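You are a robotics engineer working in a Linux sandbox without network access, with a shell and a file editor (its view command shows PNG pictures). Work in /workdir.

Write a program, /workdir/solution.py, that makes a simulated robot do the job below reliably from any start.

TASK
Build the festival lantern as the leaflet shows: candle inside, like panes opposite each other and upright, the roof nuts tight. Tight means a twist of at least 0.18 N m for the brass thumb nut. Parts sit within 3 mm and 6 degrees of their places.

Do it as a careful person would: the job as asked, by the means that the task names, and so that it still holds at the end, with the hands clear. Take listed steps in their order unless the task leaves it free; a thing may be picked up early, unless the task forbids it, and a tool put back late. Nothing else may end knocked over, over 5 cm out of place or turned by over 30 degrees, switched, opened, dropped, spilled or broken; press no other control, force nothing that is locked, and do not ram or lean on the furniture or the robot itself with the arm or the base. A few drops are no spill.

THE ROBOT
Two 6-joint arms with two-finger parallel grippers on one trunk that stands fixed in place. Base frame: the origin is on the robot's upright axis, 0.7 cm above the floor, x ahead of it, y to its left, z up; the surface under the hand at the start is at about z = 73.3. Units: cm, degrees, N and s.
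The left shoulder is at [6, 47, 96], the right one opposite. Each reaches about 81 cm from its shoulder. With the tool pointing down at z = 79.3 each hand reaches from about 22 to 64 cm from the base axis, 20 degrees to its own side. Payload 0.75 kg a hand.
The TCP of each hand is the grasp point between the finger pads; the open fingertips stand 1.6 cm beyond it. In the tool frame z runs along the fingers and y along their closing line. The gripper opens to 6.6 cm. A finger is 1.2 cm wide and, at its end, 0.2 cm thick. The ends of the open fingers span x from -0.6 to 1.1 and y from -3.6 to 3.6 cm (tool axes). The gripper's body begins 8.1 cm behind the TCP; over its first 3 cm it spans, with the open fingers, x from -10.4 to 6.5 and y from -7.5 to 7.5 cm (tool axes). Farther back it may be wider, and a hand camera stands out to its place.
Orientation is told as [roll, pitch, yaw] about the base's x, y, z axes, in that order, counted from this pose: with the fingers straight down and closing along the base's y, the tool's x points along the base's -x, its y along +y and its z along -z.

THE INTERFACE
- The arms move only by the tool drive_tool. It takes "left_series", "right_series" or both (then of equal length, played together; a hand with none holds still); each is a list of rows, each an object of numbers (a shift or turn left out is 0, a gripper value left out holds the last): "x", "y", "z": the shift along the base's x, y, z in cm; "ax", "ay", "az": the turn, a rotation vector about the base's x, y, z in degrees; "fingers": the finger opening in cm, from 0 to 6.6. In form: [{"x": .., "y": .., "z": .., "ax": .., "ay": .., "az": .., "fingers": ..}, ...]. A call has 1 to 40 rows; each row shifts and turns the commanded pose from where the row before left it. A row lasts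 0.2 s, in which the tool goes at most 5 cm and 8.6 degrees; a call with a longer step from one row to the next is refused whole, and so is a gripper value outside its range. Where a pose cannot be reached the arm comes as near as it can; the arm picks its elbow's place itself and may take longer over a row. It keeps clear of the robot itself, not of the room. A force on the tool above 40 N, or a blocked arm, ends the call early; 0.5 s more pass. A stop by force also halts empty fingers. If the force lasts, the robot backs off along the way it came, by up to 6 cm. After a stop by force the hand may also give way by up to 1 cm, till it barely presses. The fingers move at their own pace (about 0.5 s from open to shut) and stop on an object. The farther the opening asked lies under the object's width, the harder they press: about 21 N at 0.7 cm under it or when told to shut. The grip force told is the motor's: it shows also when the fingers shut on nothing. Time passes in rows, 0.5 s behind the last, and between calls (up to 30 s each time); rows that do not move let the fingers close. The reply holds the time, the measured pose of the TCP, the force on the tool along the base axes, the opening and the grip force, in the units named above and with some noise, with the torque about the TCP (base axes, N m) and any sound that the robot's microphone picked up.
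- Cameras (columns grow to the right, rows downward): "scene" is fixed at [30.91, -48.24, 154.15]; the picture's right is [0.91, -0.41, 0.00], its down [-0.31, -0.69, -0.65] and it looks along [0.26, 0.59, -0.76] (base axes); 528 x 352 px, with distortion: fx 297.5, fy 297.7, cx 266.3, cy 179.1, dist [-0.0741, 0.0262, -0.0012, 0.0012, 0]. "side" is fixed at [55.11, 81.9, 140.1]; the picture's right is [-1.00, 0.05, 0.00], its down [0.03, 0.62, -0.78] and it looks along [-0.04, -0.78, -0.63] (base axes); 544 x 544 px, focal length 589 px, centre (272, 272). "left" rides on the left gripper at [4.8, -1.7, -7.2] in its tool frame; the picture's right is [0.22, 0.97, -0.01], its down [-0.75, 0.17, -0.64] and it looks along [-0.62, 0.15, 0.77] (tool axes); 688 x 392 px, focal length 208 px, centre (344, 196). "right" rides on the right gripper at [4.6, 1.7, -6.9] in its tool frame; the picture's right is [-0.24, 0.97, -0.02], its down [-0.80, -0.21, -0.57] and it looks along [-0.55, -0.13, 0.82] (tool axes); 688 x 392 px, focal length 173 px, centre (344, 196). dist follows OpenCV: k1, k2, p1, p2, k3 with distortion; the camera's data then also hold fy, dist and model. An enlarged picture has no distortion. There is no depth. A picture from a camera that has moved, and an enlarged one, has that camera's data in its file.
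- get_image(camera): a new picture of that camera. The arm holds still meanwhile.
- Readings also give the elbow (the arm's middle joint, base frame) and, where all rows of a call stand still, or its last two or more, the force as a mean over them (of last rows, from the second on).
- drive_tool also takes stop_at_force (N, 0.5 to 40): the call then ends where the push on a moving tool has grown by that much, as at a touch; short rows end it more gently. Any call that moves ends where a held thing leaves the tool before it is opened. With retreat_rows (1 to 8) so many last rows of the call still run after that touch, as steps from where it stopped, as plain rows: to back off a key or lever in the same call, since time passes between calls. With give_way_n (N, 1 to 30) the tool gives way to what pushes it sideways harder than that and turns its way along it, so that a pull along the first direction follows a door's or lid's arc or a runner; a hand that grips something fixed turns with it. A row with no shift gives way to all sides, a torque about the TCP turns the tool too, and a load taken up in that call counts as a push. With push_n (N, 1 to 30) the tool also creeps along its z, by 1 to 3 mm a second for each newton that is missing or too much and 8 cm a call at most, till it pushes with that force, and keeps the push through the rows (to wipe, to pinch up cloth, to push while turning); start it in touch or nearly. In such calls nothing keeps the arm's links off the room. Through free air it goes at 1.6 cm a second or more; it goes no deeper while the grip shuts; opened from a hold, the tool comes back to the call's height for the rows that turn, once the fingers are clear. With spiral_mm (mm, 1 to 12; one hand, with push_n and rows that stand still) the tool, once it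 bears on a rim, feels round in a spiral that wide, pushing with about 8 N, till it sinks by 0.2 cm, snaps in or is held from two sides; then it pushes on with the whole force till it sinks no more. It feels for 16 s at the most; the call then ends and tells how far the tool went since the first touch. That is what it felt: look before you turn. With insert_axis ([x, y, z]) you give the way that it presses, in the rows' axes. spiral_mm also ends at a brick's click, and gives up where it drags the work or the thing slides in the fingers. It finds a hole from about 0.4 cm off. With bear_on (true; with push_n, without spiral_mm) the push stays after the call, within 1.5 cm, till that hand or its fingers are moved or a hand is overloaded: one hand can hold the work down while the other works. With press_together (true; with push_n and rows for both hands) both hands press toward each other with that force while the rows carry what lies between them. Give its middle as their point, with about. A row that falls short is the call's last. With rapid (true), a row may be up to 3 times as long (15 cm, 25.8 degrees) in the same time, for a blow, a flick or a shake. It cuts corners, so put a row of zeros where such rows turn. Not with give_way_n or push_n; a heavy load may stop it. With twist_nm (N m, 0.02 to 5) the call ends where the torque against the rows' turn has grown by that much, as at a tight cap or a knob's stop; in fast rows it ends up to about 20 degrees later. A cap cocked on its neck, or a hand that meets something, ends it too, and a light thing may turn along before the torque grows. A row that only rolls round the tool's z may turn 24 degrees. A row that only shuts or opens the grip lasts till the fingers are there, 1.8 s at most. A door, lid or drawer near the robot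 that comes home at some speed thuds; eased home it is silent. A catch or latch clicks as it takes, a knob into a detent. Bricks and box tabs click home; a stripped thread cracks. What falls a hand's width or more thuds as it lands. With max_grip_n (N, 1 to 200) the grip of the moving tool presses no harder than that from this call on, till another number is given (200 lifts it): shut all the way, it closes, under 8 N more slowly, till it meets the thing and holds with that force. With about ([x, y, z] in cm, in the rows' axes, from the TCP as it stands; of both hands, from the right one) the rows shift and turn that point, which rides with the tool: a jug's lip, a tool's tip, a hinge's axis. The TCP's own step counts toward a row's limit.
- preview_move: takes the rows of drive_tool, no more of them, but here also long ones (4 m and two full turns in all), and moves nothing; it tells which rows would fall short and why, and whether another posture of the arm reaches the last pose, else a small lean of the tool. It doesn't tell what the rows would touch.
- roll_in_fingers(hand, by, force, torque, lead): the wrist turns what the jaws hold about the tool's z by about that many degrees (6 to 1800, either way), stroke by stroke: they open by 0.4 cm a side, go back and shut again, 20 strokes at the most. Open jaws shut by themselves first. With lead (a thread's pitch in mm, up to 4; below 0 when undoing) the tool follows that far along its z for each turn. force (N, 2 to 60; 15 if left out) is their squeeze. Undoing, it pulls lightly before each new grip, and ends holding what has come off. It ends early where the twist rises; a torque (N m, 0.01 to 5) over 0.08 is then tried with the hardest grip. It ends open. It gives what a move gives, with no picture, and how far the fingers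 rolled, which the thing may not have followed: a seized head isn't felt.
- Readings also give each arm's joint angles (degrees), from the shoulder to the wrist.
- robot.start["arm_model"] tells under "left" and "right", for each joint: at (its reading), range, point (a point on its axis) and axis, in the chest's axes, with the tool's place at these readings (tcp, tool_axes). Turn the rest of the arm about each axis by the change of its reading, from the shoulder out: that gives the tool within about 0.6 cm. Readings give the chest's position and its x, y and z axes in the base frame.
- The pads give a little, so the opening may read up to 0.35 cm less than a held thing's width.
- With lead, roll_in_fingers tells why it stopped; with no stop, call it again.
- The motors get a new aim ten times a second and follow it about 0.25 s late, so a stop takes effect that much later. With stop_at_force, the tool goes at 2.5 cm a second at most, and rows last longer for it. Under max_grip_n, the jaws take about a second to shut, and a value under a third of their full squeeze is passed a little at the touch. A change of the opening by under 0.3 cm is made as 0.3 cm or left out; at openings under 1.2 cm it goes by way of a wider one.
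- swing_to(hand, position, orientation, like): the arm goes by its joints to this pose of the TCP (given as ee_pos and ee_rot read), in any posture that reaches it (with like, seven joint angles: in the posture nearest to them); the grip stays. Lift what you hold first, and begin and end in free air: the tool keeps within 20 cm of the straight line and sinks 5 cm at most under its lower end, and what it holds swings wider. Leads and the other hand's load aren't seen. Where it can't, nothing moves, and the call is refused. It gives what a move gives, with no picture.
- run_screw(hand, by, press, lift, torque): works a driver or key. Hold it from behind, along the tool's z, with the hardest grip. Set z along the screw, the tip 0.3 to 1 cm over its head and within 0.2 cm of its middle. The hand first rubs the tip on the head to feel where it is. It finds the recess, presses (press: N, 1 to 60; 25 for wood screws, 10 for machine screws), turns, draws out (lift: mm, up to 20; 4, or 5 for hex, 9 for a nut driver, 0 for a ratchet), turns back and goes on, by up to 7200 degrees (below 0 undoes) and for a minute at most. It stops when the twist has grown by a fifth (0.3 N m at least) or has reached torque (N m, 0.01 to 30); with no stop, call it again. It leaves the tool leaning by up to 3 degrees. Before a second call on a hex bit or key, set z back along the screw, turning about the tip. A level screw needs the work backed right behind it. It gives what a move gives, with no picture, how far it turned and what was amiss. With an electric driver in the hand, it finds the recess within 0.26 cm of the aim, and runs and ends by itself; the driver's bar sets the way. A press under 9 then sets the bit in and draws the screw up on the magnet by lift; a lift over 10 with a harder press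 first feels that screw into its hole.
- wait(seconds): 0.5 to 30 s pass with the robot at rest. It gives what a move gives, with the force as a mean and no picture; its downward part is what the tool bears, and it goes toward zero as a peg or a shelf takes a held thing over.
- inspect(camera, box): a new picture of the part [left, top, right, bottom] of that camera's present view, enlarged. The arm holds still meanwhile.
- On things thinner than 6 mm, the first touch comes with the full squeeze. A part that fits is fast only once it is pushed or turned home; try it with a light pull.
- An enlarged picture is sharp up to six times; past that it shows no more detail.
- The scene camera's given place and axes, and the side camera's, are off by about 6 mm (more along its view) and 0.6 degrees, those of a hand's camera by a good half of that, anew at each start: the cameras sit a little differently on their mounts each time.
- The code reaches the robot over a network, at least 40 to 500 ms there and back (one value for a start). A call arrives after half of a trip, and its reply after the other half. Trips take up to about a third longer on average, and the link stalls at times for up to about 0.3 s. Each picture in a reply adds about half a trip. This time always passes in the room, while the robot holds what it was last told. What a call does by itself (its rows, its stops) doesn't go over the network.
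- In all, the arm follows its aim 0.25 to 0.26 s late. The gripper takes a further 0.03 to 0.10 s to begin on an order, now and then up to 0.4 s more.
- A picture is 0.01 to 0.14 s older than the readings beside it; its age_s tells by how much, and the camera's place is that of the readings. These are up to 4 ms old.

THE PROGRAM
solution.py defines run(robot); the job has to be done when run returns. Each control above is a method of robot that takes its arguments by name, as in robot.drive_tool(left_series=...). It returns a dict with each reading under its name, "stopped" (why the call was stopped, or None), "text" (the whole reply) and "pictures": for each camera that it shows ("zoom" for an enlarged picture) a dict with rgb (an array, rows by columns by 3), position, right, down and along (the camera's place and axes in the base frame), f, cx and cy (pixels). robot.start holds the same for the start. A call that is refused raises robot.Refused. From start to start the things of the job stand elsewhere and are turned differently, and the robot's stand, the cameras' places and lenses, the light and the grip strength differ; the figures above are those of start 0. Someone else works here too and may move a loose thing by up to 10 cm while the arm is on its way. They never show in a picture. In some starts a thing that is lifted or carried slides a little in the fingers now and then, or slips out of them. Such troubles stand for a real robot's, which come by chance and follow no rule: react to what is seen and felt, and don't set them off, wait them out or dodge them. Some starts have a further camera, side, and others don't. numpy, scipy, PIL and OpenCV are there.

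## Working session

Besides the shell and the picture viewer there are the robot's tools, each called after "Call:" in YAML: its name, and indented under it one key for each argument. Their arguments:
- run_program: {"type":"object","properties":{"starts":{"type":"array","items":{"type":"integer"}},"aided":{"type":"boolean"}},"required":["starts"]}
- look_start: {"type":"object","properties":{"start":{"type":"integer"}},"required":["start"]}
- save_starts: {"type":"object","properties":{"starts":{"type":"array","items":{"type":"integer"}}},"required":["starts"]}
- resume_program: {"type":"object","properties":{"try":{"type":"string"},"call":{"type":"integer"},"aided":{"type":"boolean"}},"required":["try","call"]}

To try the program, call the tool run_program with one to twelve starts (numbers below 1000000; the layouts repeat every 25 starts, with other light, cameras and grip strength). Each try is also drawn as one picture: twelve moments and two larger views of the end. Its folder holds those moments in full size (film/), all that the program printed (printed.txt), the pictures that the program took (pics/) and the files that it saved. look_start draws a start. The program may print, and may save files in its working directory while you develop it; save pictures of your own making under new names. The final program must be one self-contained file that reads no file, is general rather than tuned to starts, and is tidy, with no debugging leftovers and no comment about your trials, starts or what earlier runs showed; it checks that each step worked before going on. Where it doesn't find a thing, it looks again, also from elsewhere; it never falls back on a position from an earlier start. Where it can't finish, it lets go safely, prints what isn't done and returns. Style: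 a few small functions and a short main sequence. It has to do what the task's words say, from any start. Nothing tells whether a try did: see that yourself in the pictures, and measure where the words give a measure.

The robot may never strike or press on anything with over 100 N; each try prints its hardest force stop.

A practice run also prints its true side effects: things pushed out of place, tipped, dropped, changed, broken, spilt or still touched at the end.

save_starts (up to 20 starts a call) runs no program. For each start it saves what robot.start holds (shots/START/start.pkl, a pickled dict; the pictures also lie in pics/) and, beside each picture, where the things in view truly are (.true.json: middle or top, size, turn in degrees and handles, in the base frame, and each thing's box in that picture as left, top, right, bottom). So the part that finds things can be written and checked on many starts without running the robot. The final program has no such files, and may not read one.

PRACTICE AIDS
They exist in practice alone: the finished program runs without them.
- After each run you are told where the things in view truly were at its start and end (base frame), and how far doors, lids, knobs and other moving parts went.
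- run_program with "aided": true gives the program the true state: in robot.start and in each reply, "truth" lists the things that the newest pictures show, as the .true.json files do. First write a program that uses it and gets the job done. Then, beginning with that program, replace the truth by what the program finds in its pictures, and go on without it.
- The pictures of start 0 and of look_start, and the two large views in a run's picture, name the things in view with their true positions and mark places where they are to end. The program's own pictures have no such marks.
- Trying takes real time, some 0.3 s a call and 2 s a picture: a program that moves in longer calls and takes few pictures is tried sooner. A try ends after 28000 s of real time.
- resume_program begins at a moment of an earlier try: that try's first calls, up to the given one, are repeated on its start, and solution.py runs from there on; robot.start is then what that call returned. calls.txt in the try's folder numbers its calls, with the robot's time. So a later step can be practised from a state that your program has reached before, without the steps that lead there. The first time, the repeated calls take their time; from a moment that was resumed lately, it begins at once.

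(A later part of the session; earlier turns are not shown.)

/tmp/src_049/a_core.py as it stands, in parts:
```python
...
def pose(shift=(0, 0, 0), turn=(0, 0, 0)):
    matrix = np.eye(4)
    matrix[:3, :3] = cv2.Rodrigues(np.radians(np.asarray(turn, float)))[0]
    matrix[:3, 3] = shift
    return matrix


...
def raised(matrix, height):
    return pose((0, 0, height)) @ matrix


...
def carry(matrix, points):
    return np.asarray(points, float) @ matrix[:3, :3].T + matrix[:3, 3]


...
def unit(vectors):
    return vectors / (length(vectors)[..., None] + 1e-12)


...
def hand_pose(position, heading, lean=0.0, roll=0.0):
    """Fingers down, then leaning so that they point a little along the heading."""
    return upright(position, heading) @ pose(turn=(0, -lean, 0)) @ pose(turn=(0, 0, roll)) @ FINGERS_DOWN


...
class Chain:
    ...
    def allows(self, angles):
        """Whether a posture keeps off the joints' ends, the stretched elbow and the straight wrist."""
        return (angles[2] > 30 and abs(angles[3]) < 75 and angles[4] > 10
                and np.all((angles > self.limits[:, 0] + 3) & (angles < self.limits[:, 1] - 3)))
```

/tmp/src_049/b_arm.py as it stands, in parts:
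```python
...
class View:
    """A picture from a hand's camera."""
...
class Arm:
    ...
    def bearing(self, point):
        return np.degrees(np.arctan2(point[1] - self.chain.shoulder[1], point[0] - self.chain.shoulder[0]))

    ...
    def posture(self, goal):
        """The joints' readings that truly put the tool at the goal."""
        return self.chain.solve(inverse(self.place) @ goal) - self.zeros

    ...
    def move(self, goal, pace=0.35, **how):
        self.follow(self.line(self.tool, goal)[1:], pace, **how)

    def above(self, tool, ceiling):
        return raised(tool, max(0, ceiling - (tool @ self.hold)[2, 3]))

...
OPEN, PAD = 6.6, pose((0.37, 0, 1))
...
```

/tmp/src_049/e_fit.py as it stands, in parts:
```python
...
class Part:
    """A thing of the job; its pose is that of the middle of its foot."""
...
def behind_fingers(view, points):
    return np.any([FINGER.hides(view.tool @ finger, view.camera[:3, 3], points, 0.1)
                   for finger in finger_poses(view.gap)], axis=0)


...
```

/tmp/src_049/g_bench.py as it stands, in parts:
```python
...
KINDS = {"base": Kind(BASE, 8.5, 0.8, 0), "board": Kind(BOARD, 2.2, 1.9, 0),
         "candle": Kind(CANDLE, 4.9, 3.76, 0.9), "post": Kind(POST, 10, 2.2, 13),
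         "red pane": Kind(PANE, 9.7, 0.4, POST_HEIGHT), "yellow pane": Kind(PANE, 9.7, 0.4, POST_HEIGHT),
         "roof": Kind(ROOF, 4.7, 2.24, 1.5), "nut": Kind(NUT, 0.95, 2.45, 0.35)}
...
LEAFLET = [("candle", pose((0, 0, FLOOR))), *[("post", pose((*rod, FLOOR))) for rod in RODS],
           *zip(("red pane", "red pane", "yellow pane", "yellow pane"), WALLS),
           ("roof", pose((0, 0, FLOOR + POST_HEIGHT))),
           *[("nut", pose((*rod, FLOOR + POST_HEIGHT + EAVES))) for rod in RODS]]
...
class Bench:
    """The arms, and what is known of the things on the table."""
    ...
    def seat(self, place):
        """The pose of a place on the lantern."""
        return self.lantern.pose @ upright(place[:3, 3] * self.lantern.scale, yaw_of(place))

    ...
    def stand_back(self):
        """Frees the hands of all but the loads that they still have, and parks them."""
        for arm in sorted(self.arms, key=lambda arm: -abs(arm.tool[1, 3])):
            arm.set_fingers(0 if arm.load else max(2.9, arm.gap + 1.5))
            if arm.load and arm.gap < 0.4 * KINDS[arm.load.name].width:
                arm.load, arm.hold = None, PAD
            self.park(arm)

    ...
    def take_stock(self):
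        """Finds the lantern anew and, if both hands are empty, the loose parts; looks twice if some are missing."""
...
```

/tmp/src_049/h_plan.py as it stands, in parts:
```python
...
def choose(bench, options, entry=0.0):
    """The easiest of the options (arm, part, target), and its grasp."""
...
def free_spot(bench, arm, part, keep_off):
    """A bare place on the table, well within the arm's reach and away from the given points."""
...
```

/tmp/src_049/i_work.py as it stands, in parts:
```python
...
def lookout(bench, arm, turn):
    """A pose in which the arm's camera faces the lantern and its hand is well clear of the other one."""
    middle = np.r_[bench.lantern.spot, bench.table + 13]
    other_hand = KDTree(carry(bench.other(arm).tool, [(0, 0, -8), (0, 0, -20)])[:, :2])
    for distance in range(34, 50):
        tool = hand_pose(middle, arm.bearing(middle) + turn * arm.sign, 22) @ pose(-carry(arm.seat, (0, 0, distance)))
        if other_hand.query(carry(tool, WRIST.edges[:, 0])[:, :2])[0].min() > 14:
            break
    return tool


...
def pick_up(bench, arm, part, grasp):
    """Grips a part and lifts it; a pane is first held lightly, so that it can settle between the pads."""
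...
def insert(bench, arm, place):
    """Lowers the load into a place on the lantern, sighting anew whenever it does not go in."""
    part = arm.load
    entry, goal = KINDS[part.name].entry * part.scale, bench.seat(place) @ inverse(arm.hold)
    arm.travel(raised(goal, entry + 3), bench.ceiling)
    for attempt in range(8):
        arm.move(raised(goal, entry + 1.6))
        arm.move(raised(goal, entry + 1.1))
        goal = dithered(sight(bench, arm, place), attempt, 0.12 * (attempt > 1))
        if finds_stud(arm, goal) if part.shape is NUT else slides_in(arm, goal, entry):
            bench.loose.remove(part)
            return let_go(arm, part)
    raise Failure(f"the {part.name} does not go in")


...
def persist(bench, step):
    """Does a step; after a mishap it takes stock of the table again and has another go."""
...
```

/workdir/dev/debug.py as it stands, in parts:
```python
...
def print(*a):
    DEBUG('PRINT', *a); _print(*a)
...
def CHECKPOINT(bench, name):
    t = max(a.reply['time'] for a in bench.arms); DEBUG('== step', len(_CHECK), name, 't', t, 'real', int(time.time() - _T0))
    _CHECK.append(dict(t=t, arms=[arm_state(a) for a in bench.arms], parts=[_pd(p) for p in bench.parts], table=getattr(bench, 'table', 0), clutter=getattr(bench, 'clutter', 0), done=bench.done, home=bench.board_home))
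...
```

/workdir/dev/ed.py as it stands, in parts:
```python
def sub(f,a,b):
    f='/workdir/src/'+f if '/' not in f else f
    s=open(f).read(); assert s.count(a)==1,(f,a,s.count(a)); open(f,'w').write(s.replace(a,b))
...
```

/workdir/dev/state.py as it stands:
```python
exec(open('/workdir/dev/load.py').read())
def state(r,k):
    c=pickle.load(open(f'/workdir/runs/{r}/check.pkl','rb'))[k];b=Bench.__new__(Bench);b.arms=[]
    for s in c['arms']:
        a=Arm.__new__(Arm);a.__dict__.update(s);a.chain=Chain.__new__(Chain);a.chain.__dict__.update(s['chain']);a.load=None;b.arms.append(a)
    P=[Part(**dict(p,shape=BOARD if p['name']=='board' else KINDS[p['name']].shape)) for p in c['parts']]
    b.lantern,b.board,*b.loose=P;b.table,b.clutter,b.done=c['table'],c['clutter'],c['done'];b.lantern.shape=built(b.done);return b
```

```bash
cd /workdir && cat src/f_find.py src/g_bench.py src/h_plan.py
```

```text
# ---------------------------------------------------------------- finding parts

CELL, MAP_CORNER, MAP_CELLS = 0.25, np.array([18, -64]), (256, 512)


def spectrum_of_strokes(points, directions, weights):
    """Draws short strokes on a map of the table, as doubled angles, and gives the map's Fourier transform."""
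    drawing = np.zeros(MAP_CELLS, np.complex64)
    cells = np.round(points / CELL).astype(int) % MAP_CELLS
    np.add.at(drawing, tuple(cells.T), weights * (unit(directions) @ [1, 1j]) ** 2)
    return fft.fft2(drawing)


def level_edges(views, z):
    """The edges of all views laid on the level z, where those that truly lie at that level add up."""
    strokes = []
    for view in views:
        tree, marked = view.edges
        pixels, angle = tree.data[:, :2], np.arctan2(tree.data[:, 3], tree.data[:, 2]) / 2
        points = view.lay(pixels, z)
        directions = view.lay(pixels + np.c_[-np.sin(angle), np.cos(angle)], z) - points
        mapped = np.all((points > MAP_CORNER) & ((points - MAP_CORNER) / CELL < MAP_CELLS), axis=1)
        strokes.append((points - MAP_CORNER, directions, mapped * marked * np.minimum(length(directions), 0.15)))
    return ndimage.fourier_gaussian(spectrum_of_strokes(*map(np.concatenate, zip(*strokes))), 0.7)


def likely_places(part, views, feet, scales, count):
    """The poses, with the foot at one of the given heights, in which the part's rim meets the most edges."""
    shape = part.shape
    rim = shape.edges[np.isclose(shape.edges[:, 0, 2], shape.rim)]
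    guesses, best, chosen = [], np.zeros(MAP_CELLS), np.zeros(MAP_CELLS, int)
    for foot, scale in itertools.product(feet, scales):
        edges = level_edges(views, foot + shape.rim * scale)
        for yaw in yaw_of(part.pose) - shape.period / 2 + np.arange(0, shape.period or 1, 3):
            points, directions = carry(pose(turn=(0, 0, yaw)), rim[:, :2])[..., :2].transpose(1, 0, 2)
            score = fft.ifft2(edges * spectrum_of_strokes(points * scale, directions, 1).conj()).real
            chosen[score > best], best = len(guesses), np.maximum(best, score)
            guesses.append((foot, scale, yaw))
    peaks = np.argwhere(best == ndimage.maximum_filter(best, 13))
    for cell in peaks[np.argsort(-best[tuple(peaks.T)])[:count]]:
        foot, scale, yaw = guesses[chosen[tuple(cell)]]
        yield replace(part, pose=upright((*(MAP_CORNER + cell * CELL), foot), yaw), scale=scale,
                      pivot=pose((0, 0, shape.rim)))


def best_views(part, views, count=8):
    """The views that show the most of a part from nearest."""
    def worth(view):
        corners = part.corners[::max(1, len(part.corners) // 20)]
        seen = view.shows(view.project(corners)) & ~behind_fingers(view, corners)
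        return seen.mean() / length(corners - view.camera[:3, 3]).mean()
    return sorted(views, key=worth)[-count:]


def find(part, views, feet, scales, most=1, others=()):
    """Up to so many standing parts of this kind that the views show clearly, apart from the others."""
    spread = (0.3, 0.3, 0.3, 2 if part.shape is PANE else 0.3, 0.3, 4, 0.02 * (len(scales) > 1))
    sure, likely = [], []
    for guess in likely_places(part, views, feet, scales, 90):
        if len(sure) < most and not any(other.excludes(guess) for other in [*others, *sure]):
            guess, agreement = fit(guess, best_views(guess, views), spread, others, 40)
            DEBUG("find", part.name, guess.pose[:3, 3], agreement)
            likely.append((agreement, guess))
            sure += [guess] * (agreement > 0.4).item()
    for agreement, guess in sorted(likely, key=lambda pair: -pair[0]):
        if agreement > 0.32 and not any(other.excludes(guess) for other in sure):
            sure.append(guess)
    return sure[:most]


def is_red(pane, views):
    """Whether the upper margin of a pane is red rather than yellow."""
    margin = carry(pane.placed, [(x, 0, 11.1) for x in range(-4, 5)])
    colours = []
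    for view in best_views(pane, views):
        pixels = view.project(margin)
        column, row = pixels[view.shows(pixels) & ~behind_fingers(view, margin)].round().astype(int).T
        colours += list(view.rgb[row, column] + 1.0)
    red, green, _ = np.transpose(colours)
    DEBUG("colour", np.median(green / red))
    return np.median(green / red) < 0.65


# ---------------------------------------------------------------- the bench

@dataclass
class Kind:
    """How a kind of part is handled: the grasp's height and width, and how deep the part sinks into its seat."""

    shape: Shape
    grasp: float
    width: float
    entry: float


KINDS = {"base": Kind(BASE, 8.5, 0.8, 0), "board": Kind(BOARD, 2.2, 1.9, 0),
         "candle": Kind(CANDLE, 4.9, 3.76, 0.9), "post": Kind(POST, 10, 2.2, 13),
         "red pane": Kind(PANE, 9.7, 0.4, POST_HEIGHT), "yellow pane": Kind(PANE, 9.7, 0.4, POST_HEIGHT),
         "roof": Kind(ROOF, 4.7, 2.24, 1.5), "nut": Kind(NUT, 0.95, 2.45, 0.35)}

# The leaflet's parts in their order, each with its place on the base.
WALLS = [pose(turn=(0, 0, yaw)) @ pose((0, 5.5, FLOOR)) for yaw in (0, 180, 90, 270)]
LEAFLET = [("candle", pose((0, 0, FLOOR))), *[("post", pose((*rod, FLOOR))) for rod in RODS],
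           *zip(("red pane", "red pane", "yellow pane", "yellow pane"), WALLS),
           ("roof", pose((0, 0, FLOOR + POST_HEIGHT))),
           *[("nut", pose((*rod, FLOOR + POST_HEIGHT + EAVES))) for rod in RODS]]


def built(count):
    """The lantern's shape with so many of the leaflet's parts on it."""
    shape = BASE
    for name, place in LEAFLET[:count]:
        shape = shape.joined(KINDS[name].shape, place)
        if name == "roof":
            shape.rim = place[2, 3] + ROOF.rim
    return shape


class Bench:
    """The arms, and what is known of the things on the table."""

    def __init__(self, robot):
        self.arms = [Arm(robot, "left"), Arm(robot, "right")]
        self.lantern = self.board = self.board_home = None
        self.loose, self.done, self.surveys = [], 0, 0
        self.mishaps = (Failure, robot.Refused)

    def other(self, arm):
        return self.arms[arm is self.arms[0]]

    def nearest(self, spot):
        return min(self.arms, key=lambda arm: arm.distance(spot))

    @property
    def parts(self):
        return [part for part in (self.lantern, self.board, *self.loose) if part]

    @property
    def missing(self):
        return Counter(name for name, _ in LEAFLET[self.done:]) - Counter(part.name for part in self.loose)

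    @property
    def ceiling(self):
        """A height at which a hand or its load clears everything."""
        return self.lantern.corners[:, 2].max() + 3.5 if self.lantern else 0

    def obstacles(self, *apart_from):
        return np.concatenate([STAND_EDGE, *(part.points for part in self.parts if part not in apart_from)])

    def seat(self, place):
        """The pose of a place on the lantern."""
        return self.lantern.pose @ upright(place[:3, 3] * self.lantern.scale, yaw_of(place))

    def park(self, arm):
        arm.stand(PARK, self.ceiling)

    def stand_back(self):
        """Frees the hands of all but the loads that they still have, and parks them."""
        for arm in sorted(self.arms, key=lambda arm: -abs(arm.tool[1, 3])):
            arm.set_fingers(0 if arm.load else max(2.9, arm.gap + 1.5))
            if arm.load and arm.gap < 0.4 * KINDS[arm.load.name].width:
                arm.load, arm.hold = None, PAD
            self.park(arm)

    def survey(self):
        """Pictures of the whole table from the empty hands, each time from other places."""
        shift = np.array([-3, 3, 1, 8, -6, 0]) * np.sin(self.surveys * np.array([1, 2, 1, 4, 1, 0]))
        views = []
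        self.stand_back()
        for arm in (arm for arm in self.arms if not arm.load):
            for station in STATIONS:
                arm.stand(station + shift, self.ceiling)
                views.append(arm.look())
        if not self.surveys:
            calibrate(self.arms, views)
        self.surveys += 1
        return views

    def find_lantern(self, views):
        if self.lantern:
            found = find(self.lantern, views, [self.table], [self.lantern.scale])
        else:
            found = find(Part("base", BASE, pose()), views, np.arange(72.2, 76, 0.4), np.arange(0.895, 1.12, 0.035))
        if not found:
            raise Failure("the base is not to be seen")
        self.lantern, self.table = found[0], found[0].pose[2, 3]

    def find_loose(self, views):
        self.loose, scale = [], self.lantern.scale
        for name in ("roof", "candle", "yellow pane", "post", "nut"):
            shape = KINDS[name].shape
            most = sum(KINDS[wanted].shape is shape for wanted, _ in LEAFLET[self.done:])
            feet = self.table + np.arange(-0.33, 1.5 if shape in (POST, PANE) else 0.5, 0.33)
            for part in find(Part(name, shape, pose()), views, feet, [scale], most, [self.lantern, *self.loose]):
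                self.loose.append(replace(part, name="red pane") if shape is PANE and is_red(part, views) else part)

    def find_board(self, views):
        found = find(Part("board", BOARD, pose()), views, [self.table], [self.lantern.scale], 1, self.loose)
        if not found:
            raise Failure("the parts board is not to be seen")
        self.board = found[0]

    def take_stock(self):
        """Finds the lantern anew and, if both hands are empty, the loose parts; looks twice if some are missing."""
        views = self.survey()
        self.find_lantern(views)
        if not any(arm.load for arm in self.arms):
            self.find_loose(views)
            if self.missing:
                self.find_loose(views + self.survey())
            self.find_board(views)
            self.clutter = sum(np.abs(fft.ifft2(level_edges(views, self.table + z))) for z in (0.5, 1.5, 3))
        DEBUG("stock", self.lantern.scale, [(p.name, p.pose[:3, 3].round(1).tolist()) for p in self.parts])


# ---------------------------------------------------------------- planning

STATION = np.array([30, 4])  # where both hands reach all over the lantern
LEANS = sorted(range(-40, 51, 5), key=abs)


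def opening_for(part):
    return max(2.9, KINDS[part.name].width * part.scale + 1.8)


def hand_for(part):
    left, right = finger_poses(opening_for(part))
    return WRIST.joined(FINGER, left).joined(FINGER, right)


def effort(bench, arm, hand, obstacles, tool, lift=0.0, tipping=0):
    """How awkward a pose of the tool is; infinite if it is blocked or, also when lifted, out of reach."""
    eased = arm.eased(tool, tipping)
    if eased is None or arm.eased(raised(tool, lift), tipping + 1) is None:
        return np.inf
    near = obstacles[length(obstacles - tool[:3, 3]) < 20]
    ground = near[:, 2].min(initial=bench.table)
    room = min(hand.clearance(eased, near), 2 * (carry(eased, hand.corners)[:, 2].min() - ground))
    if room < 0.1:
        return np.inf
    forearm, roll = np.abs(arm.posture(eased))[[3, 5]]
    strain = 0.1 * forearm + 0.03 * roll + 20 * max(0, roll - 158)
    return strain + 4 * length(step_between(tool, eased)[3:]) + 60 * max(0, 0.8 - room)


def plan_carry(bench, arm, part, target, entry):
    """The easiest way for an arm to take a part to a target: its cost, the grasp, and the part's like pose for it."""
    hand, obstacles = hand_for(part), bench.obstacles()
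    turns = [pose(turn=(0, 0, yaw)) for yaw in range(0, 360, part.shape.period or 15)]
    tipping = 30 if part.shape is PANE else 0
    best = (np.inf, None, None)
    for lean, heading in itertools.product(LEANS, range(0, 90 if part.shape is ROOF else 1, 15)):
        if abs(lean) > best[0]:
            break
        grasp = hand_pose((0, 0, KINDS[part.name].grasp * part.scale), heading, lean) @ inverse(PAD)
        picks = [effort(bench, arm, hand, obstacles, part.pose @ turn @ grasp, 2, tipping) for turn in turns]
        if abs(lean) + min(picks) < best[0]:
            puts = [effort(bench, arm, hand, obstacles, target @ turn @ grasp, entry + 2) for turn in turns]
            if (cost := abs(lean) + min(picks) + min(puts)) < best[0]:
                pick, put = turns[np.argmin(picks)], turns[np.argmin(puts)]
                best = (cost, put @ grasp, part.pose @ pick @ put.T)
    return best


def choose(bench, options, entry=0.0):
    """The easiest of the options (arm, part, target), and its grasp."""
    plans = [(*plan_carry(bench, *option, entry), *option) for option in options]
    cost, grasp, like_pose, arm, part, target = min(plans, key=lambda plan: plan[0])
    if cost == np.inf:
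        raise OutOfReach(f"no hand can take the {part.name} there")
    part.pose = like_pose
    DEBUG("plan", part.name, arm.side, part.spot, "cost", cost, "lean", 180 - tilt_of(grasp), arm.posture(part.pose @ grasp), arm.posture(target @ grasp))
    return arm, part, target, grasp


def free_spot(bench, arm, part, keep_off):
    """A bare place on the table, well within the arm's reach and away from the given points."""
    spots = np.array(list(itertools.product(range(27, 50), range(-50, 51))))
    busy = ndimage.maximum_filter(ndimage.gaussian_filter(bench.clutter, 4), 25)
    cost = (length(spots - (31, 26 * arm.sign)) + 60 * busy[tuple(((spots - MAP_CORNER) / CELL).astype(int).T)]
            + 10 * np.maximum(0, part.shape.radius + 5 - KDTree(bench.obstacles(part)[:, :2]).query(spots)[0])
            + 10 * np.maximum(0, part.shape.radius + 21 - KDTree(keep_off).query(spots)[0]))
    return upright((*spots[cost.argmin()], bench.table))


def trail(base, rod, goal, bend):
    """The poses that the base takes when one of its rods is drawn along a curve toward a goal for the base."""
    middle, first = base.spot @ [1, 1j], carry(base.placed, (*rod, 0))[:2] @ [1, 1j]
    reach, goal = abs(first - middle), goal @ [1, 1j]
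    bulge = (middle + goal) / 2 + (goal - middle) * (0.6 * abs(bend) + 1j * bend)
    last = goal + reach * np.exp(1j * np.angle(goal - (middle + 2 * bulge) / 3))
    share = np.linspace(0, 1, 25)
    way = (1 - share) ** 2 * first + 2 * share * (1 - share) * bulge + share ** 2 * last
    headings = [np.angle(first - middle)]
    for step in np.diff(way):
        headings.append(headings[-1] + (step * np.exp(-1j * headings[-1])).imag / (2 * reach))
    middles, yaws = way - reach * np.exp(1j * np.array(headings)), np.degrees(headings - headings[0])
    return [upright((at.real, at.imag, base.pose[2, 3]), yaw_of(base.pose) + yaw) for at, yaw in zip(middles, yaws)]


def room_along(way, scale, points):
    """How far the points lie from the base's plate in each pose of its way."""
    return np.array([np.abs(carry(inverse(at), points)[:, :2]).max(1).min() for at in way]) - 7.8 * scale


def room_to_stand(at, scale):
    """How far the lantern's posts are from the robot's own stand, with the base in the given pose."""
    return (box(6.6 * scale) @ at[0, :2]).min() + at[0, 3] - STAND_EDGE[0, 0]


def walls_effort(bench, station):
    """How awkward the worst of the panes' places is for the hand by the board, with the base at a station."""
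    arm = bench.nearest(bench.board.spot)
    top = np.array([0, 5.5, FLOOR + POST_HEIGHT + KINDS["red pane"].grasp]) * bench.lantern.scale + (0, 0.7, 2)
    return max(next((abs(lean) for lean, heading in itertools.product(LEANS, (0, 180)) if arm.eased(
        station @ pose(turn=(0, 0, side)) @ hand_pose(top, heading, lean) @ inverse(PAD), 0) is not None), 200)
               for side in range(0, 360, 90))


def plan_hold(bench, part, handle, way, obstacles, limit=np.inf):
    """The easiest hold, under a limit, on a part's handle as it slides along a way: its cost, the arm and the grasp."""
    hand, best = hand_for(part), (limit, None, None)
    for lean, heading, arm in itertools.product(range(5, 51, 5), range(0, 360, 90), bench.arms):
        grasp = hand_pose(np.r_[handle, KINDS[part.name].grasp] * part.scale, heading, lean) @ inverse(PAD)
        cost = lean / 3
        for at in way[::3]:
            if cost < best[0]:
                cost += effort(bench, arm, hand, np.r_[obstacles, replace(part, pose=at).points], at @ grasp) / 20
        if cost < best[0]:
            best = (cost, arm, grasp)
    return best


def plan_drag(bench):
    """How to draw the base to the station: the arm, its grasp on a rod, the base's way and the nuts that lie in it."""
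    base, nuts = bench.lantern, [part for part in bench.loose if part.shape is NUT]
    fixed, ways = bench.obstacles(base, *nuts), []
    low = fixed[fixed[:, 2] < bench.table + 2.5]
    for rod in sorted(RODS, key=lambda rod: length(carry(base.placed, (*rod, 0))[:2] - STATION))[:2]:
        for *shift, bend in itertools.product(range(-6, 1), range(-10, 3, 2), np.linspace(-0.7, 0.7, 15)):
            way = trail(base, rod, STATION + shift, bend)
            room, end = room_along(way, base.scale, low), way[-1][:2, 3]
            blocking = [nut for nut in nuts
                        if room_along(way[::2], base.scale, nut.points)[1:].min() < 1.5 or length(nut.spot - end) < 19]
            squeeze = np.minimum(2.5, room[0] + np.arange(len(way)) * 0.2) - room
            too_near = max(0, STATION[0] - 3.5 - end[0], *(1.1 - room_to_stand(at, base.scale) for at in way[12:]))
            cost = (2 * length(end - STATION) + 100 * too_near + 30 * squeeze.max(initial=0)
                    + 4 * len(blocking) + abs(wrapped(yaw_of(way[-1]) - yaw_of(way[0]))) / 10 + 5 * abs(bend))
            ways.append((cost, rod, way, blocking))
    best = (np.inf,)
    for cost, rod, way, blocking in sorted(ways, key=lambda option: option[0]):
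        if cost > best[0]:
            break
        cost += walls_effort(bench, way[-1])
        holding, arm, grasp = plan_hold(bench, base, rod, way, fixed, best[0] - cost)
        if arm:
            best = (cost + holding, arm, grasp, way, blocking)
    if best[0] == np.inf:
        raise OutOfReach("no hand can draw the base near")
    DEBUG("drag", best[0], best[1].side, "lean", 180 - tilt_of(best[2]), base.spot, yaw_of(base.pose), best[3][-1][:2, 3], yaw_of(best[3][-1]), len(best[4]), room_along(best[3], base.scale, low).min(), walls_effort(bench, best[3][-1]), min(room_to_stand(at, base.scale) for at in best[3]))
    return best[1:]
```

```bash
cd /workdir && cat dev/slips.py; python3 dev/slips.py 04 | cut -c1-220; grep -B8 -A1 "fingers missed" runs/049_start64/debug.txt | cut -c1-140
```

```text
import sys,re,glob
for f in sorted(sum((glob.glob(f'/workdir/runs/{r}*/debug.txt') for r in sys.argv[1:]),[])):
    L=open(f).read().split('\n');tr=[]
    for l in L:
        w=l.split()
        if l.startswith('plan'): name=w[1]
        if re.match(r'    [.!] t\d',l):
            tr.append(l)
            if 'left the tool' in l:
                g=lambda l:'%s z%s g%s %s'%(l.split()[1],re.search(r'\[.*? ([\d.]+) *\] lag',l).group(1),*re.search(r'gap (\S+) (\S+)',l).groups())
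                print(f.split('/')[3],name,' | '.join(g(x) for x in tr[-3:]),re.search(r'row \d+',l).group(0),w[3],'THUD'*('thud' in l))
042_start11 nut t200.0 z83.31 g0.82 28N | t209.0 z83.11 g0.34 28N | t212.7 z83.44 g0.00 22N row 12 n26 
042_start14 nut t1769.3 z93.74 g2.52 32N | t1771.7 z93.25 g2.30 32N | t1773.7 z92.42 g0.00 25N row 4 n5 
042_start14 nut t2283.7 z93.04 g2.28 34N | t2285.5 z92.97 g2.24 33N | t2287.8 z92.86 g0.00 23N row 5 n5 
042_start15 nut t1762.3 z102.52 g6.57 0N | t1763.4 z91.08 g2.24 27N | t1765.3 z97.22 g0.00 16N row 5 n7 
042_start17 yellow t1366.1 z84.89 g2.89 0N | t1368.2 z84.69 g1.40 8N | t1371.0 z86.17 g0.78 7N row 6 n6 
042_start17 yellow t1373.5 z102.42 g6.56 0N | t1374.6 z86.17 g0.78 7N | t1377.6 z93.69 g0.00 8N row 7 n13 
042_start21 nut t1804.5 z90.75 g2.05 21N | t1806.7 z98.38 g2.00 20N | t1809.5 z104.9 g0.00 19N row 9 n24 THUD
044_start17 yellow t1363.9 z84.35 g2.89 0N | t1366.3 z84.52 g1.16 4N | t1369.2 z86.9 g0.00 26N row 6 n6 
047_start17 nut t2182.7 z75. g4.40 0N | t2184.2 z74.98 g2.51 33N | t2187.1 z77.18 g0.00 24N row 6 n6 
048_start36 nut t232.8 z83.06 g0.10 23N | t235.0 z83.05 g0.00 20N | t237.5 z83.5 g0.00 18N row 5 n7 
048_start38 roof t1451.9 z80.25 g2.12 24N | t1452.9 z80.26 g2.12 24N | t1455.3 z91.16 g0.00 20N row 9 n13 
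048_start43 roof t1597.8 z82.24 g2.17 33N | t1598.6 z82.24 g2.17 33N | t1601.5 z95. g0.00 26N row 10 n13 
048_start45 nut t1525.8 z74.94 g2.36 20N | t1527.5 z77.35 g2.44 0N | t1528.0 z77.4 g0.00 15N row 1 n1 
048_start45 nut t2314.0 z89.57 g2.25 20N | t2315.4 z89.69 g2.08 20N | t2317.1 z89.6 g0.00 15N row 4 n4 
048_start46 nut t175.2 z94.34 g2.38 33N | t179.6 z95.02 g2.38 33N | t181.2 z89.22 g0.00 25N row 6 n13 THUD
048_start46 post t697.1 z85.79 g4.00 0N | t698.1 z85.78 g2.12 33N | t700.0 z88.36 g0.00 26N row 6 n6 
049_start51 roof t1243.1 z79.67 g2.42 32N | t1244.0 z79.67 g2.42 34N | t1246.0 z86.8 g0.00 25N row 7 n14 
049_start56 post t1619.7 z106.41 g2.20 33N | t1625.8 z105.96 g2.20 33N | t1628.4 z108.76 g0.00 19N row 7 n17 THUD
  measure nut 0.75 [ 0.04  0.01  0.    0.   -0.    0.  ] [ 52.15 -12.96  74.37]
    . t1507.2 r n6 [ 52.27 -12.9   78.54] lag[-0.04  0.75  0.49  0.37 -0.26 -0.45] gap 4.39 0N F[0.5, -0.4, 1.0] T-0.04  
    . t1509.1 r n5 [ 52.21 -12.94  77.61] lag[-0.11  0.7   0.3   0.32 -0.14 -0.39] gap 4.39 0N F[-1.3, -0.6, 2.0] T-0.04  
    . t1510.7 r n4 [ 52.31 -12.85  77.07] lag[-0.13  0.77  0.08  0.38 -0.07 -0.43] gap 4.39 0N F[-2.0, 0.0, 0.8] T0.00  
    . t1512.4 r n4 [ 52.21 -12.91  76.47] lag[-0.14  0.78  0.23  0.31 -0.07 -0.37] gap 4.39 0N F[0.6, 0.3, 1.8] T0.00  
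  at grasp [-0.02 -0.    0.02 -0.08 -0.08 -0.09] 1.80
    . t1513.6 r n1 [ 52.14 -12.98  76.35] lag[-0.08  0.69  0.17  0.13 -0.12 -0.08] gap 0.00 20N F[-2.9, -0.9, 2.2] T0.02  
  grip nut 0.00 2.63
PRINT Mishap: the fingers missed the nut.
    . t1514.7 l n1 [ 29.82  43.92 102.31] lag[ 0.14  0.06  0.08  0.23  0.15 -0.24] gap 6.60 0N F[1.7, -0.4, 2.0] T0.01  
```

```bash
cd /workdir && cat src/a_core.py src/c_calib.py; cat dev/build.sh dev/debug.py dev/resume.py
```

```text
"""Builds the festival lantern with two soft arms and their hand cameras.

Poses are 4 x 4 matrices in the base frame; lengths are in cm and angles in degrees.
"""
import contextlib
import copy
import itertools
from collections import Counter
from dataclasses import dataclass, field, replace
from functools import cached_property

import cv2
import numpy as np
from scipy import fft, ndimage, sparse
from scipy.spatial import ConvexHull, KDTree
from scipy.spatial.transform import Rotation


class Failure(Exception):
    """A step that could not be done."""


class OutOfReach(Failure):
    """A move that no hand can make."""


# ---------------------------------------------------------------- poses and fitting

def pose(shift=(0, 0, 0), turn=(0, 0, 0)):
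    matrix = np.eye(4)
    matrix[:3, :3] = cv2.Rodrigues(np.radians(np.asarray(turn, float)))[0]
    matrix[:3, 3] = shift
    return matrix


def frame(axes, origin):
    return pose(origin, Rotation.from_matrix(np.transpose(axes)).as_rotvec(degrees=True))


def upright(position, yaw=0.0):
    return pose(position, (0, 0, yaw))


def raised(matrix, height):
    return pose((0, 0, height)) @ matrix


def inverse(matrix):
    return np.linalg.inv(matrix)


def carry(matrix, points):
    return np.asarray(points, float) @ matrix[:3, :3].T + matrix[:3, 3]


def nudged(matrix, step):
    """The pose shifted by step[:3] and turned about its own origin by step[3:]."""
    return pose(matrix[:3, 3] + step[:3], step[3:6]) @ pose(-matrix[:3, 3]) @ matrix


def step_between(start, end):
    turn = Rotation.from_matrix(end[:3, :3] @ start[:3, :3].T).as_rotvec(degrees=True)
    return np.r_[end[:3, 3] - start[:3, 3], turn]


def yaw_of(matrix):
    return np.degrees(np.arctan2(matrix[1, 0], matrix[0, 0]))


def tilt_of(matrix):
    return np.degrees(np.arccos(np.clip(matrix[2, 2], -1, 1)))


def wrapped(angle, period=360):
    return (angle + period / 2) % period - period / 2


def length(vectors):
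    return np.linalg.norm(vectors, axis=-1)


def unit(vectors):
    return vectors / (length(vectors)[..., None] + 1e-12)


FINGERS_DOWN = pose(turn=(0, 180, 0))


def hand_pose(position, heading, lean=0.0, roll=0.0):
    """Fingers down, then leaning so that they point a little along the heading."""
    return upright(position, heading) @ pose(turn=(0, -lean, 0)) @ pose(turn=(0, 0, roll)) @ FINGERS_DOWN


def slopes(function, x, step=1e-3):
    """The value of a function and its Jacobian."""
    value = function(x)
    return value, np.stack([(function(x + d) - value) / step for d in np.eye(len(x)) * step], -1)


def fit_step(x, misfit, jacobian, weights, spread):
    """One weighted Gauss-Newton step on unknowns that lie within about `spread` of zero."""
    normal = jacobian.T @ (jacobian * weights[:, None]) + np.diag(spread ** -2.0)
    return x - np.linalg.solve(normal, jacobian.T @ (misfit * weights) + x * spread ** -2.0)


# ---------------------------------------------------------------- the arms

class Chain:
    """The kinematics of one arm: waist, shoulder, elbow, forearm roll, wrist and hand roll."""

    def __init__(self, start, side):
        model = start["arm_model"][side]
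        shoulder, elbow, wrist = np.array(model["point"])[[1, 3, 5]]
        self.shoulder = shoulder + start["chest position"]
        self.upper, self.fore, self.hand = length(np.diff([shoulder, elbow, wrist, model["tcp"]], axis=0))
        self.crook = np.degrees(np.arctan2(length((elbow - shoulder)[:2]), (elbow - shoulder)[2])) - model["at"][1]
        self.limits = np.delete(model["range"], 2, axis=0)

    def forward(self, angles):
        waist, shoulder, elbow, forearm, wrist, roll = angles
        return (upright(self.shoulder, waist) @ pose(turn=(0, shoulder + self.crook, 0))
                @ pose((0, 0, self.upper), (0, elbow - self.crook, 0)) @ upright((0, 0, self.fore), forearm)
                @ pose(turn=(0, wrist, 0)) @ upright((0, 0, self.hand), roll))

    def solve(self, tool):
        """The joint angles, elbow up, for a pose of the tool; out of reach, those of the stretched arm."""
        x, y, z = wrist = carry(tool, (0, 0, -self.hand)) - self.shoulder
        bend = np.arccos(min(1, (wrist @ wrist - self.upper ** 2 - self.fore ** 2) / (2 * self.upper * self.fore)))
        rise = np.arctan2(np.hypot(x, y), z) - np.arctan2(np.sin(bend), self.upper / self.fore + np.cos(bend))
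        waist, rise, bend = np.degrees([np.arctan2(y, x), rise, bend])
        hand = pose(turn=(0, -rise - bend, 0)) @ pose(turn=(0, 0, -waist)) @ tool
        forearm = wrapped(np.degrees(np.arctan2(hand[1, 2], hand[0, 2])), 180)
        hand = pose(turn=(0, 0, -forearm)) @ hand
        pitch, roll = np.degrees(np.arctan2([hand[0, 2], hand[1, 0]], [hand[2, 2], hand[1, 1]]))
        return np.array([waist, rise - self.crook, bend + self.crook, forearm, pitch, roll])

    def allows(self, angles):
        """Whether a posture keeps off the joints' ends, the stretched elbow and the straight wrist."""
        return (angles[2] > 30 and abs(angles[3]) < 75 and angles[4] > 10
                and np.all((angles > self.limits[:, 0] + 3) & (angles < self.limits[:, 1] - 3)))


# ---------------------------------------------------------------- calibration

# How far an arm's joint zeros (6), its camera's seat (shift 3, turn 3) and its place (3) may be off.
CALIBRATION_SPREAD = np.tile([0.8, 0.4, 0.6, 3, 2, 6, 0.35, 0.35, 0.4, 0.3, 0.3, 0.01, 0.4, 0.4, 0.4], 2)


def landmarks(view):
    """Rays through the distinctive spots of a picture, and what each spot looks like."""
    grey = cv2.cvtColor(view.rgb, cv2.COLOR_RGB2GRAY)
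    grey = cv2.resize(cv2.convertScaleAbs(grey, alpha=130 / np.percentile(grey, 70)), None, fx=2, fy=2,
                      interpolation=cv2.INTER_CUBIC)
    spots, looks = cv2.SIFT_create(1500, contrastThreshold=0.015).detectAndCompute(grey, None)
    pixels = (np.array([spot.pt for spot in spots]) + 0.25) / 2
    rays = np.c_[(pixels - view.centre) / view.focal, np.ones(len(pixels))]
    free = ~behind_fingers(view, carry(view.camera, rays * 30))
    return unit(rays[free]), np.sqrt(looks / looks.sum(1, keepdims=True))[free]


def like_spots(first, second):
    """The index pairs of the spots that look clearly most alike in two pictures."""
    distance = 1 - first @ second.T
    best, runner_up = np.partition(distance, 1, axis=1)[:, :2].T
    a, b = np.arange(len(first)), distance.argmin(1)
    return np.c_[a, b][(best < 0.55 * runner_up) & (distance.argmin(0)[b] == a)]


def calibrate(arms, views):
    """Finds the joints' zeros and the cameras' seats that make the rays of all pictures meet."""
    rays, looks = zip(*map(landmarks, views))
    counts = [len(bundle) for bundle in rays]
    rays, owner, first = np.concatenate(rays), np.repeat(range(len(views)), counts), np.cumsum([0, *counts])
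    pairs = np.concatenate([like_spots(looks[i], looks[j]) + first[[i, j]]
                            for i, j in itertools.combinations(range(len(views)), 2)])

    def lines(x, spots):
        for arm, errors in zip(arms, x.reshape(2, -1)):
            arm.correct(errors)
        for view in views:
            view.camera = view.arm.camera(view.angles)
        cameras = np.array([view.camera for view in views])[owner[spots]]
        return cameras[:, :3, 3], np.einsum("nij,nj->ni", cameras[:, :3, :3], rays[spots])

    def pair_misses(x):
        (eye_a, a), (eye_b, b) = lines(x, pairs[:, 0]), lines(x, pairs[:, 1])
        plane_a, plane_b = np.cross(eye_a - eye_b, a), np.cross(eye_a - eye_b, b)
        return np.degrees((plane_a * b).sum(1) / length(np.c_[plane_a, plane_b]))

    def meeting(x):
        eyes, ways = lines(x, spots)
        across = np.eye(3) - ways[:, None] * ways[:, :, None]
        points = np.linalg.solve((members @ across.reshape(-1, 9)).reshape(-1, 3, 3) + 1e-9 * np.eye(3),
                                 (members @ np.einsum("nij,nj->ni", across, eyes))[..., None])[track, :, 0]
        return points, np.degrees(unit(points - eyes) - ways)

    x = np.zeros(len(CALIBRATION_SPREAD))
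    for tolerance in np.geomspace(6, 0.1, 12):
        misses, jacobian = slopes(pair_misses, x)
        x = fit_step(x, misses, jacobian, 0.2 / (tolerance ** 2 + misses ** 2), CALIBRATION_SPREAD)
    for tolerance in (0.6, 0.4, 0.25, 0.15, 0.1, 0.1, 0.1, 0.1):
        spots, links = np.unique(pairs[np.abs(pair_misses(x)) < 0.25], return_inverse=True)
        graph = sparse.coo_array((np.ones(len(links)), links.T), shape=(len(spots),) * 2)
        track = sparse.csgraph.connected_components(graph, directed=False)[1]
        members = sparse.csr_array((np.ones(len(track)), (track, range(len(track)))))
        misses, jacobian = slopes(lambda x: meeting(x)[1].ravel(), x)
        worst = ndimage.maximum(length(misses.reshape(-1, 3)), track, track)
        weights = (tolerance / (tolerance ** 2 + worst ** 2 / 4)) ** 2
        x = fit_step(x, misses, jacobian, np.repeat(weights, 3), CALIBRATION_SPREAD)
    DEBUG("calib", len(pairs), len(spots), (worst < 0.3).mean(), np.bincount(np.bincount(track[worst < 0.3]))[2:8], "\n", x.reshape(2, 15))
#!/bin/bash
cd /workdir; cat src/*.py dev/debug.py "$@" > solution.py && python3 -m py_compile solution.py && echo built


import pickle, time, os, traceback
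np.set_printoptions(suppress=True, precision=2, linewidth=200)
_LOG, _VIEWS, _FITS, _CHECK, _SHAPES = [], [], [], [], {}
def DEBUG(*a):
    _LOG.append(' '.join(('%.2f' % x if isinstance(x, float) else str(x)) for x in a))
_print = print
def print(*a):
    DEBUG('PRINT', *a); _print(*a)
def TRACE(arm, rows, options):
    r = arm.reply
    extra = [l for l in r['text'].split('\n') if not l.startswith(('time', 'left', 'right', 'chest', 'stops so'))]
    _LOG.append('    %s t%.1f %s n%d %s lag%s gap %.2f %.0fN F%s %s %s %s' % ('!' if extra or r['stopped'] else '.', r['time'], arm.side[0], len(rows), arm.tool[:3, 3], arm.order - arm.sag - arm.angles, arm.gap, r[arm.side + '_finger_force'], r[arm.side + '_ft_force'], 'T%.2f' % arm.twist, 'STOPPED ' + r['stopped'] if r['stopped'] else '', extra or ''))
_vi = View.__init__
def _v(self, arm, picture):
    _vi(self, arm, picture); self.n = len(_VIEWS); _LOG.append('    . view %d %s f=%.0f' % (self.n, arm.side, self.focal))
    _VIEWS.append(dict(arm=arm.side, gap=self.gap, rgb=cv2.imencode('.png', self.rgb)[1], focal=self.focal, centre=self.centre, angles=self.angles, size=self.size, n=self.n, camera=self.camera)); _ARMS[arm.side] = arm
View.__init__ = _v
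_ARMS = {}
def arm_state(a):
    return copy.deepcopy({k: v for k, v in a.__dict__.items() if k not in ('robot', 'chain', 'load')} | dict(chain=a.chain.__dict__))
def dump(**more):
    open('debug.txt', 'w').write('\n'.join(_LOG) + '\n')
    pickle.dump(dict(fits=_FITS, arms={h: arm_state(a) for h, a in _ARMS.items()}, views=_VIEWS, **more), open('dump.pkl', 'wb'))
    pickle.dump(_CHECK, open('check.pkl', 'wb'))
_fit = fit
def _pd(p): return dict(p.__dict__, shape=p.shape.__dict__)
def fit(part, views, spread, others=(), *a, **k):
    new, score = _fit(part, views, spread, others, *a, **k)
    for v in views: _VIEWS[v.n]['camera'] = v.camera
    _FITS.append((_pd(part), [v.n for v in views], spread, [_pd(o) for o in others if o is not part], _pd(new), score))
    _LOG.append('    . fit %d' % (len(_FITS) - 1))
    return new, score
def CHECKPOINT(bench, name):
    t = max(a.reply['time'] for a in bench.arms); DEBUG('== step', len(_CHECK), name, 't', t, 'real', int(time.time() - _T0))
    _CHECK.append(dict(t=t, arms=[arm_state(a) for a in bench.arms], parts=[_pd(p) for p in bench.parts], table=getattr(bench, 'table', 0), clutter=getattr(bench, 'clutter', 0), done=bench.done, home=bench.board_home))
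_run = run
def run(robot):
    global _T0
    _T0 = time.time()
    try: _run(robot)
    except Exception: print(traceback.format_exc()[-900:])
    finally: DEBUG('real', int(time.time() - _T0)); dump()
# usage: resume.py RUN STEP [count]  -> builds solution.py that goes on from that checkpoint
import sys,pickle,zlib,base64,os,numpy as np
r,k=sys.argv[1],int(sys.argv[2]);count=int(sys.argv[3]) if len(sys.argv)>3 else 99
c=pickle.load(open(f'/workdir/runs/{r}/check.pkl','rb'))[k];c.setdefault('done',k)
for a in c['arms']: a['lens']=dict(a['lens'],rgb=a['lens']['rgb']*0);a['reply']={x:y for x,y in a['reply'].items() if x!='pictures'}
for p in c['parts']: p.pop('shape')
c['clutter']=np.float16(c['clutter'])
call=[l.split()[0] for l in open(f'/workdir/runs/{r}/calls.txt') if l[0].isdigit() and abs(float(l.split()[1])-c['t'])<.35][0]
open('/tmp/preset.py','w').write('''
import zlib,base64
_C=pickle.loads(zlib.decompress(base64.b64decode(%r)))
def _run(robot):
    b=Bench.__new__(Bench);b.arms=[]
    for s in _C['arms']:
        a=Arm.__new__(Arm);a.__dict__.update(s);a.chain=Chain.__new__(Chain);a.chain.__dict__.update(s['chain']);a.load=None;a.robot=robot;b.arms.append(a)
    P=[Part(**p,shape=BOARD if p['name']=='board' else KINDS[p['name']].shape) for p in _C['parts']]
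    b.lantern,b.board,*b.loose=P;b.table,b.clutter,b.done,b.surveys,b.mishaps=_C['table'],np.float32(_C['clutter']),_C['done'],1,(Failure,robot.Refused)
    b.lantern.shape=built(b.done);b.board_home=_C.get("home")
    if 'experiment' in globals(): return experiment(robot,b)
    for _ in LEAFLET[b.done:][:%d]:
        if %r: persist(b,mount_next)
        else: mount_next(b)
    tidy_up(b)
'''%(base64.b64encode(zlib.compress(pickle.dumps(c))),count,'P' in os.environ))
os.system('/workdir/dev/build.sh /tmp/preset.py '+os.environ.get('EXP',''));print('try',r,'call',call)
```

```bash
cd /workdir && python3 - <<'E'
exec(open('/workdir/dev/ed.py').read())
sub('i_work.py','''    """A pose in which the arm's camera faces the lantern and its hand is well clear of the other one."""
    middle = np.r_[bench.lantern.spot, bench.table + 13]
''','''    """A pose in which the arm's camera sees the lantern between the fingertips, well clear of the other hand."""
    middle, eye = np.r_[bench.lantern.spot, bench.table + 13], arm.seat[:3, 3]
''')
sub('i_work.py','''        tool = hand_pose(middle, arm.bearing(middle) + turn * arm.sign, 22) @ pose(-carry(arm.seat, (0, 0, distance)))
''','''        ahead = eye + distance * unit((-1.5, 0, 1.55) - eye)
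        tool = hand_pose(middle, arm.bearing(middle) + turn * arm.sign, 22) @ pose(-ahead)
''')
sub('i_work.py','0.12 * (attempt > 1))','0.1 * max(0, attempt - 1) ** 0.5)')
E
cat > exp/drop.py <<'E'

def drop(b, name, place, share, k=0):
    parts=[p for p in b.loose if p.name==name]
    arm, part, target, grasp = choose(b, [(a, p, free_spot(b,a,p,[b.lantern.spot])) for a in b.arms for p in parts[:2]])
    pick_up(b, arm, part, grasp)
    top=arm.above(arm.tool,b.ceiling)
    if share<0:
        arm.move(raised(arm.tool,-share),pace=0.9); arm.move(raised(arm.tool,3),pace=0.9,fingers=5.5)
    else:
        arm.move(top,pace=0.9)
        d=np.r_[(b.lantern.spot-part.spot),0]
        arm.move(pose(d*share*0.8)@top,pace=1.3)
        arm.move(pose(d*share*1.2)@top,pace=1.3,fingers=5.5)
    arm.load,arm.hold=None,PAD;b.loose.remove(part)
def _run(robot):
    b=Bench(robot)
    persist(b,draw_near)
    for name,share in (('post',-1.5),('post',0.55),('candle',0.4),('nut',0.3),('nut',-4),('nut',0.2)):
        try: drop(b,name,None,share)
        except b.mishaps as e:
            print(e)
            for a in b.arms:
                if a.load: b.loose.remove(a.load)
                a.load,a.hold=None,PAD
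    b.stand_back()
    CHECKPOINT(b,'dropped')
    b.take_stock()
    CHECKPOINT(b,'stock')
E
dev/build.sh exp/drop.py
export OMP_NUM_THREADS=1; python3 - <<'E'
exec(open('/workdir/dev/state.py').read())
# how much of a held post/pane the fingers hide from the lookouts
for r in sorted(glob.glob('/workdir/runs/049_*')):
    b=state(r.split('/')[-1],2);worst=0
    for a in b.arms:
        for turn in (10,-54):
            t=lookout(b,a,turn);v=View.__new__(View);v.arm=a;v.gap=6.6;v.camera=t@a.seat
            assert a.chain.allows(a.posture(t)),(r,a.side,turn,a.posture(t))
            for name,place in LEAFLET[1:9]:
                p=Part(name,KINDS[name].shape,raised(b.seat(place),14.5),b.lantern.scale)
                worst=max(worst,behind_fingers(v,p.points).mean())
    print(r[-7:],'%.2f'%worst,end='; ')
E
```

```text
built
start51 0.00; start52 0.00; start53 0.00; start54 0.00; start55 0.00; start56 0.00; start57 0.00; start58 0.00; start61 0.00; start64 0.00; start71 0.00; start74 0.00; 
```

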